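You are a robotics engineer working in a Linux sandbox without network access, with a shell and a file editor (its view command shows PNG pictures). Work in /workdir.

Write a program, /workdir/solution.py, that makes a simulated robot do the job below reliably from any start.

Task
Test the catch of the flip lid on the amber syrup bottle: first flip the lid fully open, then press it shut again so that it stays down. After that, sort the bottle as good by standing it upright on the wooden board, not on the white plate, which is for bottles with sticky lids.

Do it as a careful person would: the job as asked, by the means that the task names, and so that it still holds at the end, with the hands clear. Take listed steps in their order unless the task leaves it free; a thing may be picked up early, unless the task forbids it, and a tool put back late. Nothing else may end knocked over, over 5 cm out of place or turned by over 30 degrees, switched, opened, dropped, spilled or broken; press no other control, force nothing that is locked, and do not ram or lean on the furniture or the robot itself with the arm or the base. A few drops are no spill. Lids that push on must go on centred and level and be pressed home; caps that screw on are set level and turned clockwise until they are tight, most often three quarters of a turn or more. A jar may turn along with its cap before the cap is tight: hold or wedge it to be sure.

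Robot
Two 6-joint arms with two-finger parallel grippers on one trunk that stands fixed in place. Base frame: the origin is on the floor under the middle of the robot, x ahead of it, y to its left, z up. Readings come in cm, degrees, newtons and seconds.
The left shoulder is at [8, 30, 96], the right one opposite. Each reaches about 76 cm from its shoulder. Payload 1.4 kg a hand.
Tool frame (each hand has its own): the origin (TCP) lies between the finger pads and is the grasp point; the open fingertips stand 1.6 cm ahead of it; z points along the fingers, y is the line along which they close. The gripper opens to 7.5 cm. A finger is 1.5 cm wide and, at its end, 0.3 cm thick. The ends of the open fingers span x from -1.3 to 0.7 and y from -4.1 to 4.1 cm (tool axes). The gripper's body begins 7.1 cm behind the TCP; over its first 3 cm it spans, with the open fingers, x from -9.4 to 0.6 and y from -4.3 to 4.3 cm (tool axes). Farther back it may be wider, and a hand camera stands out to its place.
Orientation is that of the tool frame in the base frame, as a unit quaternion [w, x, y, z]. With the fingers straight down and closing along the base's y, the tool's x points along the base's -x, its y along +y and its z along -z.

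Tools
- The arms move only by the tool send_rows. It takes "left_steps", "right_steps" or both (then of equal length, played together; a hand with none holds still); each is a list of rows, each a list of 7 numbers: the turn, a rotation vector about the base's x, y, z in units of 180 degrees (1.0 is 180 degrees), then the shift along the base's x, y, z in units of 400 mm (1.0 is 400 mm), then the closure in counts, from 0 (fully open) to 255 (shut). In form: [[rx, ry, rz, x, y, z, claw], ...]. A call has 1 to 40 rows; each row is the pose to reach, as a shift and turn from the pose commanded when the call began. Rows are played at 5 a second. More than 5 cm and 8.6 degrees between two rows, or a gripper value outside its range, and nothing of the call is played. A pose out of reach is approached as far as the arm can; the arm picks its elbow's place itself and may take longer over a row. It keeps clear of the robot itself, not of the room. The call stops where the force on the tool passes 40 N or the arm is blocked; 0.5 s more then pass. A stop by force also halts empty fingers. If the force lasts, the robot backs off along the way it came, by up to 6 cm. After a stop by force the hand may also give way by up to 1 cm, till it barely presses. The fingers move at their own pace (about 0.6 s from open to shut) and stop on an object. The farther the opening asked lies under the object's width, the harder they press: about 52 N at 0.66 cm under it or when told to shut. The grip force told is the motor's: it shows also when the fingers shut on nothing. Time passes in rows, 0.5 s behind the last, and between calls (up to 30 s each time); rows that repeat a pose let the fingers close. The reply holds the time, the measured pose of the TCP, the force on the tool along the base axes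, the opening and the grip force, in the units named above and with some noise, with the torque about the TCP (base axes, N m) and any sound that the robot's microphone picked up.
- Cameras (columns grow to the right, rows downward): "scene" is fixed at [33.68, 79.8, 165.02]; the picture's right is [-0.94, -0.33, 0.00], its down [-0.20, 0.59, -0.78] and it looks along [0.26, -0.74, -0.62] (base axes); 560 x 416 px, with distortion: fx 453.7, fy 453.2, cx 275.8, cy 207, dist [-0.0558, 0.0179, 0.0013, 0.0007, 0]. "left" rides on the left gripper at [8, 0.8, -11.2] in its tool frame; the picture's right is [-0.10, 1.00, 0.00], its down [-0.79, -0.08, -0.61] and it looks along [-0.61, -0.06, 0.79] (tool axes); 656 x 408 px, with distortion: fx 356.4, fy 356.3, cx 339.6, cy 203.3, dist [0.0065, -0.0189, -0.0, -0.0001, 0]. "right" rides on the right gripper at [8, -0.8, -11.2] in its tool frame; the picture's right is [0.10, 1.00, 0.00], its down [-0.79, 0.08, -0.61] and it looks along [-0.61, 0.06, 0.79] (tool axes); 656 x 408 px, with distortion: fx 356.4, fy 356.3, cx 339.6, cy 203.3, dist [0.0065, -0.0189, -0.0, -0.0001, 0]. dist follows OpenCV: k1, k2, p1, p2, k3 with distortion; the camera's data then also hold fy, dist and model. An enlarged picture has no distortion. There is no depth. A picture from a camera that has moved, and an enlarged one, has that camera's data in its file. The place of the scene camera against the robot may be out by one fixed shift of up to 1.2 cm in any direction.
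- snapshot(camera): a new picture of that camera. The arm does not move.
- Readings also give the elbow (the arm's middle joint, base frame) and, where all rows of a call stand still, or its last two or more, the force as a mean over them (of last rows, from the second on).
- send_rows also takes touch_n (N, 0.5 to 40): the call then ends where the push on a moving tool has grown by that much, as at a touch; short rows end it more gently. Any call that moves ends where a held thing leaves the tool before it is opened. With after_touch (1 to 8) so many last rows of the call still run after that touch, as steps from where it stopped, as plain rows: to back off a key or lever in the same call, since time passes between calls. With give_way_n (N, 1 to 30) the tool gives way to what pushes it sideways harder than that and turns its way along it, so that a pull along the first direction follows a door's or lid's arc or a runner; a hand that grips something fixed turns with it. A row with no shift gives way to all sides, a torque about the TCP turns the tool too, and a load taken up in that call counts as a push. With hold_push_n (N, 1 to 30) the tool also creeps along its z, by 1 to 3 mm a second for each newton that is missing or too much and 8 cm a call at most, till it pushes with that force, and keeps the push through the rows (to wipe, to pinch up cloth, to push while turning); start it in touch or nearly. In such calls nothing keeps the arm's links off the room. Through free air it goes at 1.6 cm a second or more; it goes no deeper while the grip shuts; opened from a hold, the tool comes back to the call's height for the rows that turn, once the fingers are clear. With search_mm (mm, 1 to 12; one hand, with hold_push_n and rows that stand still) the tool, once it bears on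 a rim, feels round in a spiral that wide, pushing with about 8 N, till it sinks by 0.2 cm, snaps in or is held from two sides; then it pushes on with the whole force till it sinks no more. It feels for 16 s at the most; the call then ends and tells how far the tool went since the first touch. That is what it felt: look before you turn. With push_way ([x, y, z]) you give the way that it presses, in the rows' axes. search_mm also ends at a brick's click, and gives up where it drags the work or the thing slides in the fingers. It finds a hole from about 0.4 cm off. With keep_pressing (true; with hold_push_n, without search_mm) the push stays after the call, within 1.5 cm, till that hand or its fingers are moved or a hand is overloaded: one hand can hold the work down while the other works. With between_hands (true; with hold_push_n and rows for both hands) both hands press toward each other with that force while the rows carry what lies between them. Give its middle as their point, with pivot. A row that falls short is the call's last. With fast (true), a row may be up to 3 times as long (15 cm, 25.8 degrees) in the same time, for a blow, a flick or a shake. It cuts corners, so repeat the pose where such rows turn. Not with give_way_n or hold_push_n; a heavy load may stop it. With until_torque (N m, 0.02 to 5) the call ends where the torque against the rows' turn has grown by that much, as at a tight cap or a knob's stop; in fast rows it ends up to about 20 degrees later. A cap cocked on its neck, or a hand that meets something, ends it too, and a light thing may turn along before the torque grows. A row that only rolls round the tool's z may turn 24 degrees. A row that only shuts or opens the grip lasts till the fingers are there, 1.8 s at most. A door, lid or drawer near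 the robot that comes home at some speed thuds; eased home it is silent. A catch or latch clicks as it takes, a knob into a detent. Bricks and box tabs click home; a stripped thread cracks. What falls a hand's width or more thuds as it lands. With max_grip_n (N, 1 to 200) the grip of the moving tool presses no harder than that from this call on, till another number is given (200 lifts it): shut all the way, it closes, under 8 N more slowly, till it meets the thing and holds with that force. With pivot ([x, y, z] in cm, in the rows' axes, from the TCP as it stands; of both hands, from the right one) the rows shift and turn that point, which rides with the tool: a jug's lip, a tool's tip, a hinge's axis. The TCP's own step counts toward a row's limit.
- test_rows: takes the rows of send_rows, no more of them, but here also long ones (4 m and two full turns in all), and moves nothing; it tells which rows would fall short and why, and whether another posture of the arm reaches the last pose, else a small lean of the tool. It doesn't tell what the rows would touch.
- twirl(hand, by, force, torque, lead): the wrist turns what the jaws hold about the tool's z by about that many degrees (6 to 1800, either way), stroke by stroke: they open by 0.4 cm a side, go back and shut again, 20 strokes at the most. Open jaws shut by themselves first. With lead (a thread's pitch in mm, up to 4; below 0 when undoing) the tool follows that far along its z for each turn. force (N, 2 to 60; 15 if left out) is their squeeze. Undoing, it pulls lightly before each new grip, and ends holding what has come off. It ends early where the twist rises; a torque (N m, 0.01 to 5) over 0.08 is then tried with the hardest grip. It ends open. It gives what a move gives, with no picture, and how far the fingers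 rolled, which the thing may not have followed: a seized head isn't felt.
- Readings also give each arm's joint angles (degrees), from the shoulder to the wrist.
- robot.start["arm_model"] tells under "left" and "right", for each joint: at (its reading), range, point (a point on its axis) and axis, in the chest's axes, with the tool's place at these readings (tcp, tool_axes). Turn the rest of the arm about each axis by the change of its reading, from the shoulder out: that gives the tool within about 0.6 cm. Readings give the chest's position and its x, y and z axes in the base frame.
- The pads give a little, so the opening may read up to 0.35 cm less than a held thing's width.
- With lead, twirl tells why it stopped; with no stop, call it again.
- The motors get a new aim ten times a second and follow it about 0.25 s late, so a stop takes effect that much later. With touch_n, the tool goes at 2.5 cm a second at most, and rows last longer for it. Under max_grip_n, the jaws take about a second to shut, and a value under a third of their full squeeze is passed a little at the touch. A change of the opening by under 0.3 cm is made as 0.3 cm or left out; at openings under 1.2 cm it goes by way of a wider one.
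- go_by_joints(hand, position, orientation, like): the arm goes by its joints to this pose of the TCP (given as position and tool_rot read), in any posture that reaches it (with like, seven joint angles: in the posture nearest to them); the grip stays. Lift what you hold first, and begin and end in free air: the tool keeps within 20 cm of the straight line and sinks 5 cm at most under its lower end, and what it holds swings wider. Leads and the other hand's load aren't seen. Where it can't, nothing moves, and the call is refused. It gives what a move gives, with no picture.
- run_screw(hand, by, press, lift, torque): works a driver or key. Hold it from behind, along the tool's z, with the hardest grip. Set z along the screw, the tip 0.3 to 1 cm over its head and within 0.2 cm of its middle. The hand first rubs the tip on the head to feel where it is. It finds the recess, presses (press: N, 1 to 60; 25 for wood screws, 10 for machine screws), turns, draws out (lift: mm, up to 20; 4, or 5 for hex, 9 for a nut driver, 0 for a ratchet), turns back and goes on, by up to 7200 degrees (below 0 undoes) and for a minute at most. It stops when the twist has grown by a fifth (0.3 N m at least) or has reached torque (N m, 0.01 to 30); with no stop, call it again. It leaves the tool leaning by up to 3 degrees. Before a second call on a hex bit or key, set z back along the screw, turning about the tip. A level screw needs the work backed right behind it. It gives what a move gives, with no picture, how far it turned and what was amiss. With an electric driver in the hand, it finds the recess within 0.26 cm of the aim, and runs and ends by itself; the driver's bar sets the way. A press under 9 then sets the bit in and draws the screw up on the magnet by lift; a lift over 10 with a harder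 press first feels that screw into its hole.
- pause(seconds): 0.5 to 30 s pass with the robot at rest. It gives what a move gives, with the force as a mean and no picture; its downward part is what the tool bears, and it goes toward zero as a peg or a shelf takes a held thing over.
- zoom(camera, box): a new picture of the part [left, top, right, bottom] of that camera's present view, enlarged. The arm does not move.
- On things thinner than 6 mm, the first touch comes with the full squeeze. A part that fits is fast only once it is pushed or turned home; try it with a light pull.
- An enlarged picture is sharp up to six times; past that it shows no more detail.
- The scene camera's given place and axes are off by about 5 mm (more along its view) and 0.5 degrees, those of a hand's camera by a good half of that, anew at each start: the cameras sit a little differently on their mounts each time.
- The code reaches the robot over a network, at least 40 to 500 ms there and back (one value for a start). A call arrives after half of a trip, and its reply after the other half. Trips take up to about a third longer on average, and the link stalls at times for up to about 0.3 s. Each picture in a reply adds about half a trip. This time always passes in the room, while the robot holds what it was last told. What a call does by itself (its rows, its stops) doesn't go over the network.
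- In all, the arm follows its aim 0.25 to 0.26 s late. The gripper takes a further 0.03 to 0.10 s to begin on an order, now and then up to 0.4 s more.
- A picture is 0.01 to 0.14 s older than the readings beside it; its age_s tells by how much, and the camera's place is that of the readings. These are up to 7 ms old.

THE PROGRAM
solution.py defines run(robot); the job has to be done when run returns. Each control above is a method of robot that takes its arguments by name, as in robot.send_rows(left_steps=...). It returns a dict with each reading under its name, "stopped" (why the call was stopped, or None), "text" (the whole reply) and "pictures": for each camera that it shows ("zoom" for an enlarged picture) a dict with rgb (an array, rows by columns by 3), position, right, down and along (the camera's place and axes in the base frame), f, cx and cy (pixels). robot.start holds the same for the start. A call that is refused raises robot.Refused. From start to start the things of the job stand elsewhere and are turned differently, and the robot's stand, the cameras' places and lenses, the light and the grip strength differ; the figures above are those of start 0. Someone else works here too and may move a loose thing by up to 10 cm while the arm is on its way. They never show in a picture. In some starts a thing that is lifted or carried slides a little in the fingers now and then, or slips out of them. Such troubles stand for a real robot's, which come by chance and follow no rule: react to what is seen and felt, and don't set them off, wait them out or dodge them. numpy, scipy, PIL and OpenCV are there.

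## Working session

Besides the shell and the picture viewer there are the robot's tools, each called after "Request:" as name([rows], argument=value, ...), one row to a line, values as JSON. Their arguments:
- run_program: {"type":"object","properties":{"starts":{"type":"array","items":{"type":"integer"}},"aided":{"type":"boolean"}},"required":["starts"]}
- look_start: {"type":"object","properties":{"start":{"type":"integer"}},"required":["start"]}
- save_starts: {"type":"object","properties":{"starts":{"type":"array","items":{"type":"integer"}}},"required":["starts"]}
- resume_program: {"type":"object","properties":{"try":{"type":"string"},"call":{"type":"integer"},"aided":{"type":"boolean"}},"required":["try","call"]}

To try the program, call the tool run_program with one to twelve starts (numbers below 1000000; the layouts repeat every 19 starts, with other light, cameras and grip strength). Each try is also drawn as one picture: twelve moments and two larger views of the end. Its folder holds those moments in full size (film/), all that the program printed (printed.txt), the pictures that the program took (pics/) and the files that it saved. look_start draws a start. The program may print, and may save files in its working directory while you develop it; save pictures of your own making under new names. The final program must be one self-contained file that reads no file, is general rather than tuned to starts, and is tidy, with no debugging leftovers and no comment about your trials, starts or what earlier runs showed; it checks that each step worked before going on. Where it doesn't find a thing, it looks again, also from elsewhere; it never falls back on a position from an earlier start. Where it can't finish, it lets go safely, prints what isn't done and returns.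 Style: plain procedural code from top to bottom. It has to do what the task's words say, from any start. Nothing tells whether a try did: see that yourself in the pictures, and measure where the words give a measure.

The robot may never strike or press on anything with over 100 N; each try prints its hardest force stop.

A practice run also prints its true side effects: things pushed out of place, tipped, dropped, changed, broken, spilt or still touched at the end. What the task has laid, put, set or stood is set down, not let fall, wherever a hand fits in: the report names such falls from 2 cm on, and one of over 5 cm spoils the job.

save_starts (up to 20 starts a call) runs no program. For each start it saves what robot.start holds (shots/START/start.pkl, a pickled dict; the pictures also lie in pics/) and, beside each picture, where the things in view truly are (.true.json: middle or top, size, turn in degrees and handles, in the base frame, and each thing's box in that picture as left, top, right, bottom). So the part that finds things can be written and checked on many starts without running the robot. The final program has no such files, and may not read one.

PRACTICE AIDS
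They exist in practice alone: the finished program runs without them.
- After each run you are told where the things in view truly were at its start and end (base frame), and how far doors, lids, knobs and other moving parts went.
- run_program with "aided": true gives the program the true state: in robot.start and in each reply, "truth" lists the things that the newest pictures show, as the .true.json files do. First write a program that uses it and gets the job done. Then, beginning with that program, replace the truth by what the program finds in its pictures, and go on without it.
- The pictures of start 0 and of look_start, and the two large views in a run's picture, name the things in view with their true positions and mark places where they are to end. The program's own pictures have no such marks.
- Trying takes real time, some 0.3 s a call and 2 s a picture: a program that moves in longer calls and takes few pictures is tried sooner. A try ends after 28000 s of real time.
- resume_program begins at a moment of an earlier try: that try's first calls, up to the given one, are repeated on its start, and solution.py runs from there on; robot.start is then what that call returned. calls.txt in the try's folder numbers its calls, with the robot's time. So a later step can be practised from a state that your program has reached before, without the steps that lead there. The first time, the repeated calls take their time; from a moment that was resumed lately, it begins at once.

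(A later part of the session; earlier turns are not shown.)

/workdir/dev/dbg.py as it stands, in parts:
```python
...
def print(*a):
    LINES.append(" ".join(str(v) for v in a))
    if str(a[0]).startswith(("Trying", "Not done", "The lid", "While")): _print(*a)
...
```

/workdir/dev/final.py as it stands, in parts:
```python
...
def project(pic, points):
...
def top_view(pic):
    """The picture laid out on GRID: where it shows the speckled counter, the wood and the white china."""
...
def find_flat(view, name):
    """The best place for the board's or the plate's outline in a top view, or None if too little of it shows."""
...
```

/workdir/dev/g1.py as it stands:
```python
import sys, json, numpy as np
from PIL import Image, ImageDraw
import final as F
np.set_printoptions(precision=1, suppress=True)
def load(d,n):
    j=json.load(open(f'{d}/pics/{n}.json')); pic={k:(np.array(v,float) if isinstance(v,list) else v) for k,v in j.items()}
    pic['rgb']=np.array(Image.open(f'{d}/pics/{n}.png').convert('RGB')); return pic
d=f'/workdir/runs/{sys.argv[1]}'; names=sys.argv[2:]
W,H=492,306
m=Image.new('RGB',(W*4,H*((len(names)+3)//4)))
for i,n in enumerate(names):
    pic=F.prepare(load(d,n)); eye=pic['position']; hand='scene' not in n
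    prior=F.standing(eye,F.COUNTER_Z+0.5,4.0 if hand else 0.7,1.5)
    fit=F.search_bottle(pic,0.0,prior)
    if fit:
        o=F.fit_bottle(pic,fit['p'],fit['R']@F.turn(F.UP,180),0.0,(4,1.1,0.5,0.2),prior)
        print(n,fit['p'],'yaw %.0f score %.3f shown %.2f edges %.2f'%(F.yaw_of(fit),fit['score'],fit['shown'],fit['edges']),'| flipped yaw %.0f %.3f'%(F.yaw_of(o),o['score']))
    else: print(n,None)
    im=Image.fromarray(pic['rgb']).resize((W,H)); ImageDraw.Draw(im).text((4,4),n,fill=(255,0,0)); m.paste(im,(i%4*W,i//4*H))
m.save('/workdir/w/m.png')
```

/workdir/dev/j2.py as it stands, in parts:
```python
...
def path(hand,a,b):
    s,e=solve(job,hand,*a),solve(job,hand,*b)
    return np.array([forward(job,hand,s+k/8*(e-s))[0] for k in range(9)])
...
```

View /workdir/w/m.png

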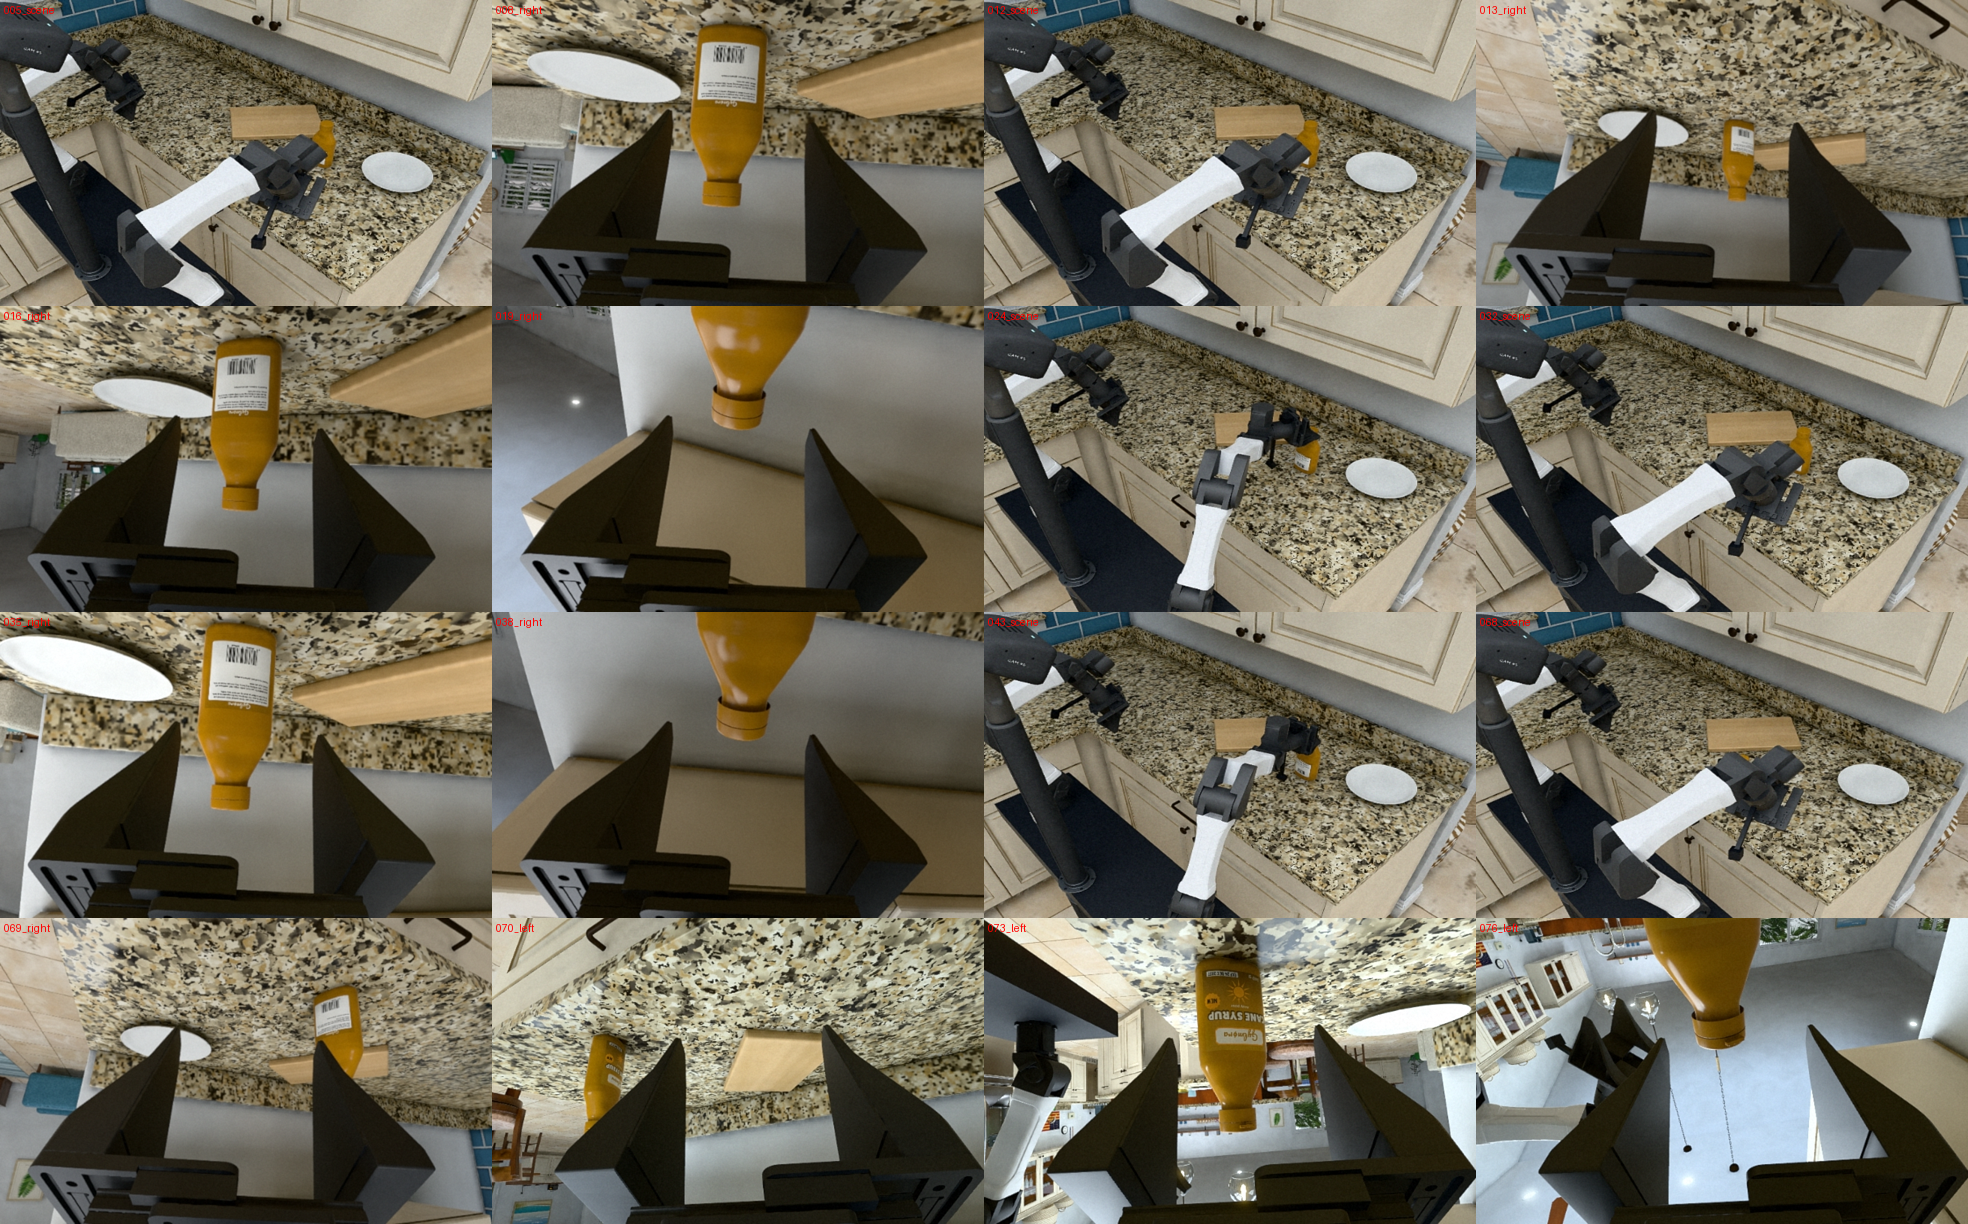

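```bash
cd /workdir/dev; OMP_NUM_THREADS=1 python3 g1.py 030_start412 $(ls /workdir/runs/030_start412/pics | grep png | sed 's/.png//' | sed -n 3,12p); python3 - <<'E'
import json,glob,os,numpy as np
from PIL import Image, ImageDraw
import final as F
np.set_printoptions(precision=1,suppress=True)
fs=sorted(glob.glob('/workdir/runs/030_start415/pics/*_scene.png'))[1:7]
m=Image.new('RGB',(560*3,416*2))
for i,f in enumerate(fs):
    pic={k:(np.array(v,float) if isinstance(v,list) else v) for k,v in json.load(open(f[:-3]+'json')).items()}
    pic['rgb']=np.array(Image.open(f).convert('RGB')); v=F.top_view(pic)
    im=Image.fromarray(pic['rgb']); dr=ImageDraw.Draw(im); dr.text((4,4),os.path.basename(f),fill=(255,0,0))
    p=F.find_flat(v,'plate')
    print(os.path.basename(f),'plate',p and (p['xy'],bool(p['sure'])))
    if p:
        t=np.linspace(0,6.29,40); dr.line([tuple(q) for q in F.project(pic,np.c_[p['xy'][0]+10*np.cos(t),p['xy'][1]+10*np.sin(t),90.4+0*t])],fill=(255,0,0))
    m.paste(im,(i%3*560,i//3*416))
m.save('/workdir/w/m415.png')
m=Image.new('RGB',(400*5,297*2))
for i,s in enumerate(range(409,419)):
    im=Image.open(sorted(glob.glob(f'/workdir/runs/030_start{s}/film/*.png'))[-1]).convert('RGB').resize((400,297)); ImageDraw.Draw(im).text((4,4),str(s),fill=(255,0,0))
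    m.paste(im,(i%5*400,i//5*297))
m.save('/workdir/w/ends.png')
E
md5sum /workdir/solution.py /workdir/runs/030_start418/solution.py; grep -c "pickle\|truth\|dbg" /workdir/solution.py; cat /workdir/runs/0{29,30}_start*/printed.txt | cut -c1-45 | sed 's/row [0-9]*.*/row: left the tool/' | sort | uniq -c; grep -l "slid\|left the tool" /workdir/runs/0{29,30}_start*/printed.txt
```

```text
000_scene [59.6 -4.3 89.3] yaw 49 score 0.747 shown 1.00 edges 0.69 | flipped yaw -131 0.438
005_scene [59.6 -4.3 89.3] yaw 49 score 0.745 shown 1.00 edges 0.69 | flipped yaw -131 0.434
006_right [60.4 -4.8 89.2] yaw -173 score 0.310 shown 1.00 edges 0.45 | flipped yaw 32 0.319
007_left [62.3 -1.9 88.6] yaw 46 score 0.787 shown 0.39 edges 0.72 | flipped yaw -141 0.305
010_right [59.5 -2.8 89.3] yaw 52 score 0.870 shown 1.00 edges 0.75 | flipped yaw -124 0.768
013_right [59.  -3.1 89.3] yaw 51 score 0.776 shown 0.82 edges 0.67 | flipped yaw -128 0.674
018_scene [59.5 -4.1 89.5] yaw 48 score 0.705 shown 0.94 edges 0.67 | flipped yaw -131 0.434
037_scene [47.1 -8.5 89. ] yaw -13 score 0.687 shown 1.00 edges 0.62 | flipped yaw 167 0.302
038_right [48.5 -3.6 87.3] yaw 35 score 0.537 shown 0.71 edges 0.36 | flipped yaw -142 0.449
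039_left [49.9 -6.3 88.5] yaw -12 score 0.895 shown 0.79 edges 0.75 | flipped yaw 172 0.511
005_scene.png plate (array([ 55., -21.]), False)
016_scene.png plate (array([ 55., -21.]), False)
027_scene.png plate (array([ 55., -21.]), False)
039_scene.png plate (array([38.5, 10.5]), True)
049_scene.png plate (array([ 55., -21.]), False)
060_scene.png plate (array([ 55., -21.]), False)
d0e9ad8d132bd9888d6ab69c62e71a65  /workdir/solution.py
d0e9ad8d132bd9888d6ab69c62e71a65  /workdir/runs/030_start418/solution.py
0
     20 The lid was flipped open and pressed shut, an
      3 Trying again: stopped in row: left the tool
      3 Trying again: the bottle has slid in the fing
      2 Trying again: the bottle stands elsewhere now
      1 Trying again: the plate lies in the way now
/workdir/runs/029_start311/printed.txt
/workdir/runs/029_start400/printed.txt
/workdir/runs/029_start401/printed.txt
/workdir/runs/029_start402/printed.txt
/workdir/runs/030_start415/printed.txt
```

View /workdir/w/m415.png

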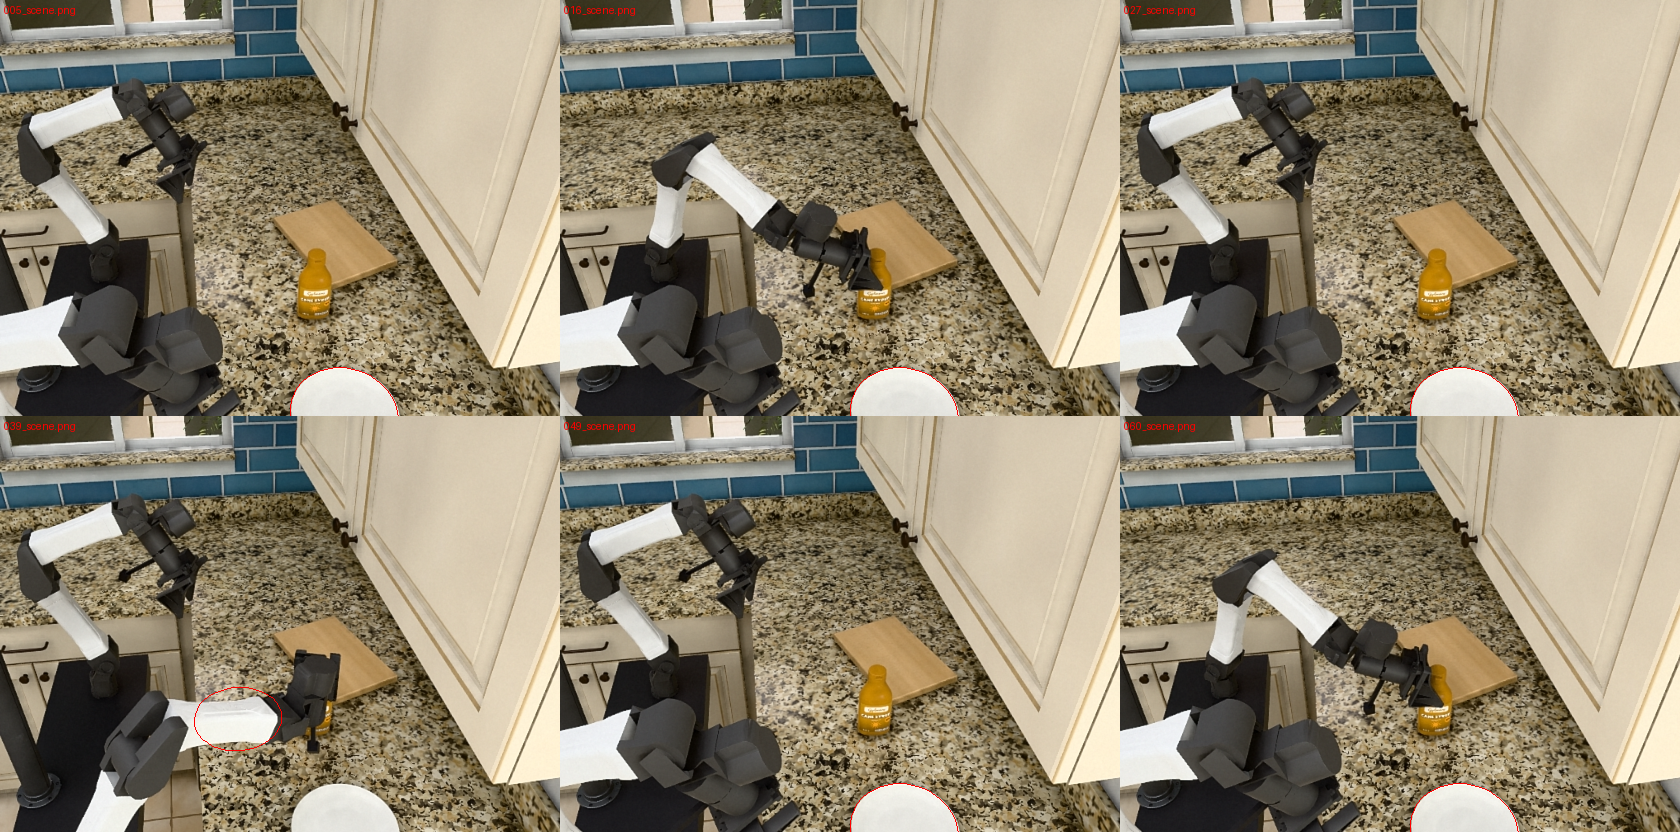

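View /workdir/w/ends.png

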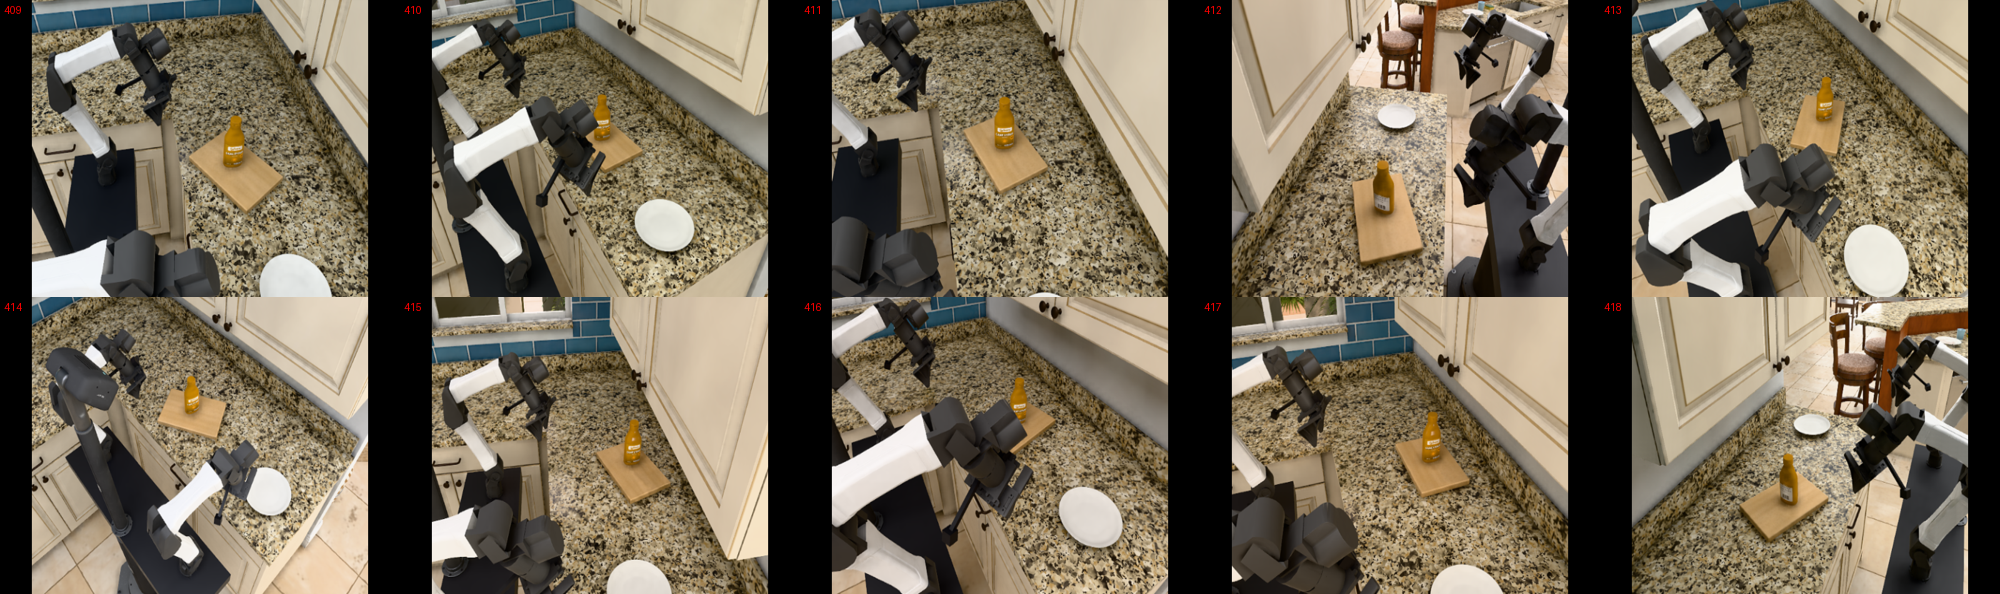

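```bash
cd /workdir && md5sum solution.py dev/final_029.py && python3 -m py_compile solution.py && echo compiled && wc -l solution.py && echo '--- file access / aids:' && (grep -nE 'open\(|truth|imwrite|pickle|np\.load|np\.save|json' solution.py || echo none) && echo '--- comments:' && grep -nE '#' solution.py | head -80
```

```text
d0e9ad8d132bd9888d6ab69c62e71a65  solution.py
d0e9ad8d132bd9888d6ab69c62e71a65  dev/final_029.py
compiled
1162 solution.py
--- file access / aids:
977:def swing_open(job, bottle):
1023:        swing_open(job, bottle)
--- comments:
16:STIFFNESS = np.array([8000.0, 8000.0, 8000.0, 8000.0, 1000.0, 1000.0, 1000.0])  # of the joints, N cm per radian
18:# The bottle in its own axes (cm): origin under its middle, x along the hinge, the tab toward -y.
19:# Rows of the profiles: height, half width, half depth, squareness of the cross-section.
26:# White patches of the labels: side (-1 is the tab's), left, right, bottom, top.
35:# The ends of the shut fingers in tool axes: their middle, the corner of the straight side and of the sloped side.
37:# Ways to grip the bottle: the fingers' heading in its axes and pitch, how high, how far short of its axis, the width there.
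42:# Where the right hand looks at the lid from: its fingertips' place and its heading, in the bottle's axes.
46:# ---------------------------------------------------------------- geometry
138:# ---------------------------------------------------------------- seeing the bottle
406:# ---------------------------------------------------------------- seeing the counter, the board and the plate
450:        return None  # white that runs on past the rim belongs to a forearm
462:# ---------------------------------------------------------------- the arms
614:# ---------------------------------------------------------------- the hands' cameras
710:# ---------------------------------------------------------------- overlooking the counter
795:# ---------------------------------------------------------------- moving the bottle
935:# ---------------------------------------------------------------- the lid
948:    pic["cover"] = np.zeros_like(pic["dark"])  # from here the left gripper lies behind the bottle's outline
1056:# ---------------------------------------------------------------- the board
1094:# ---------------------------------------------------------------- the job
```

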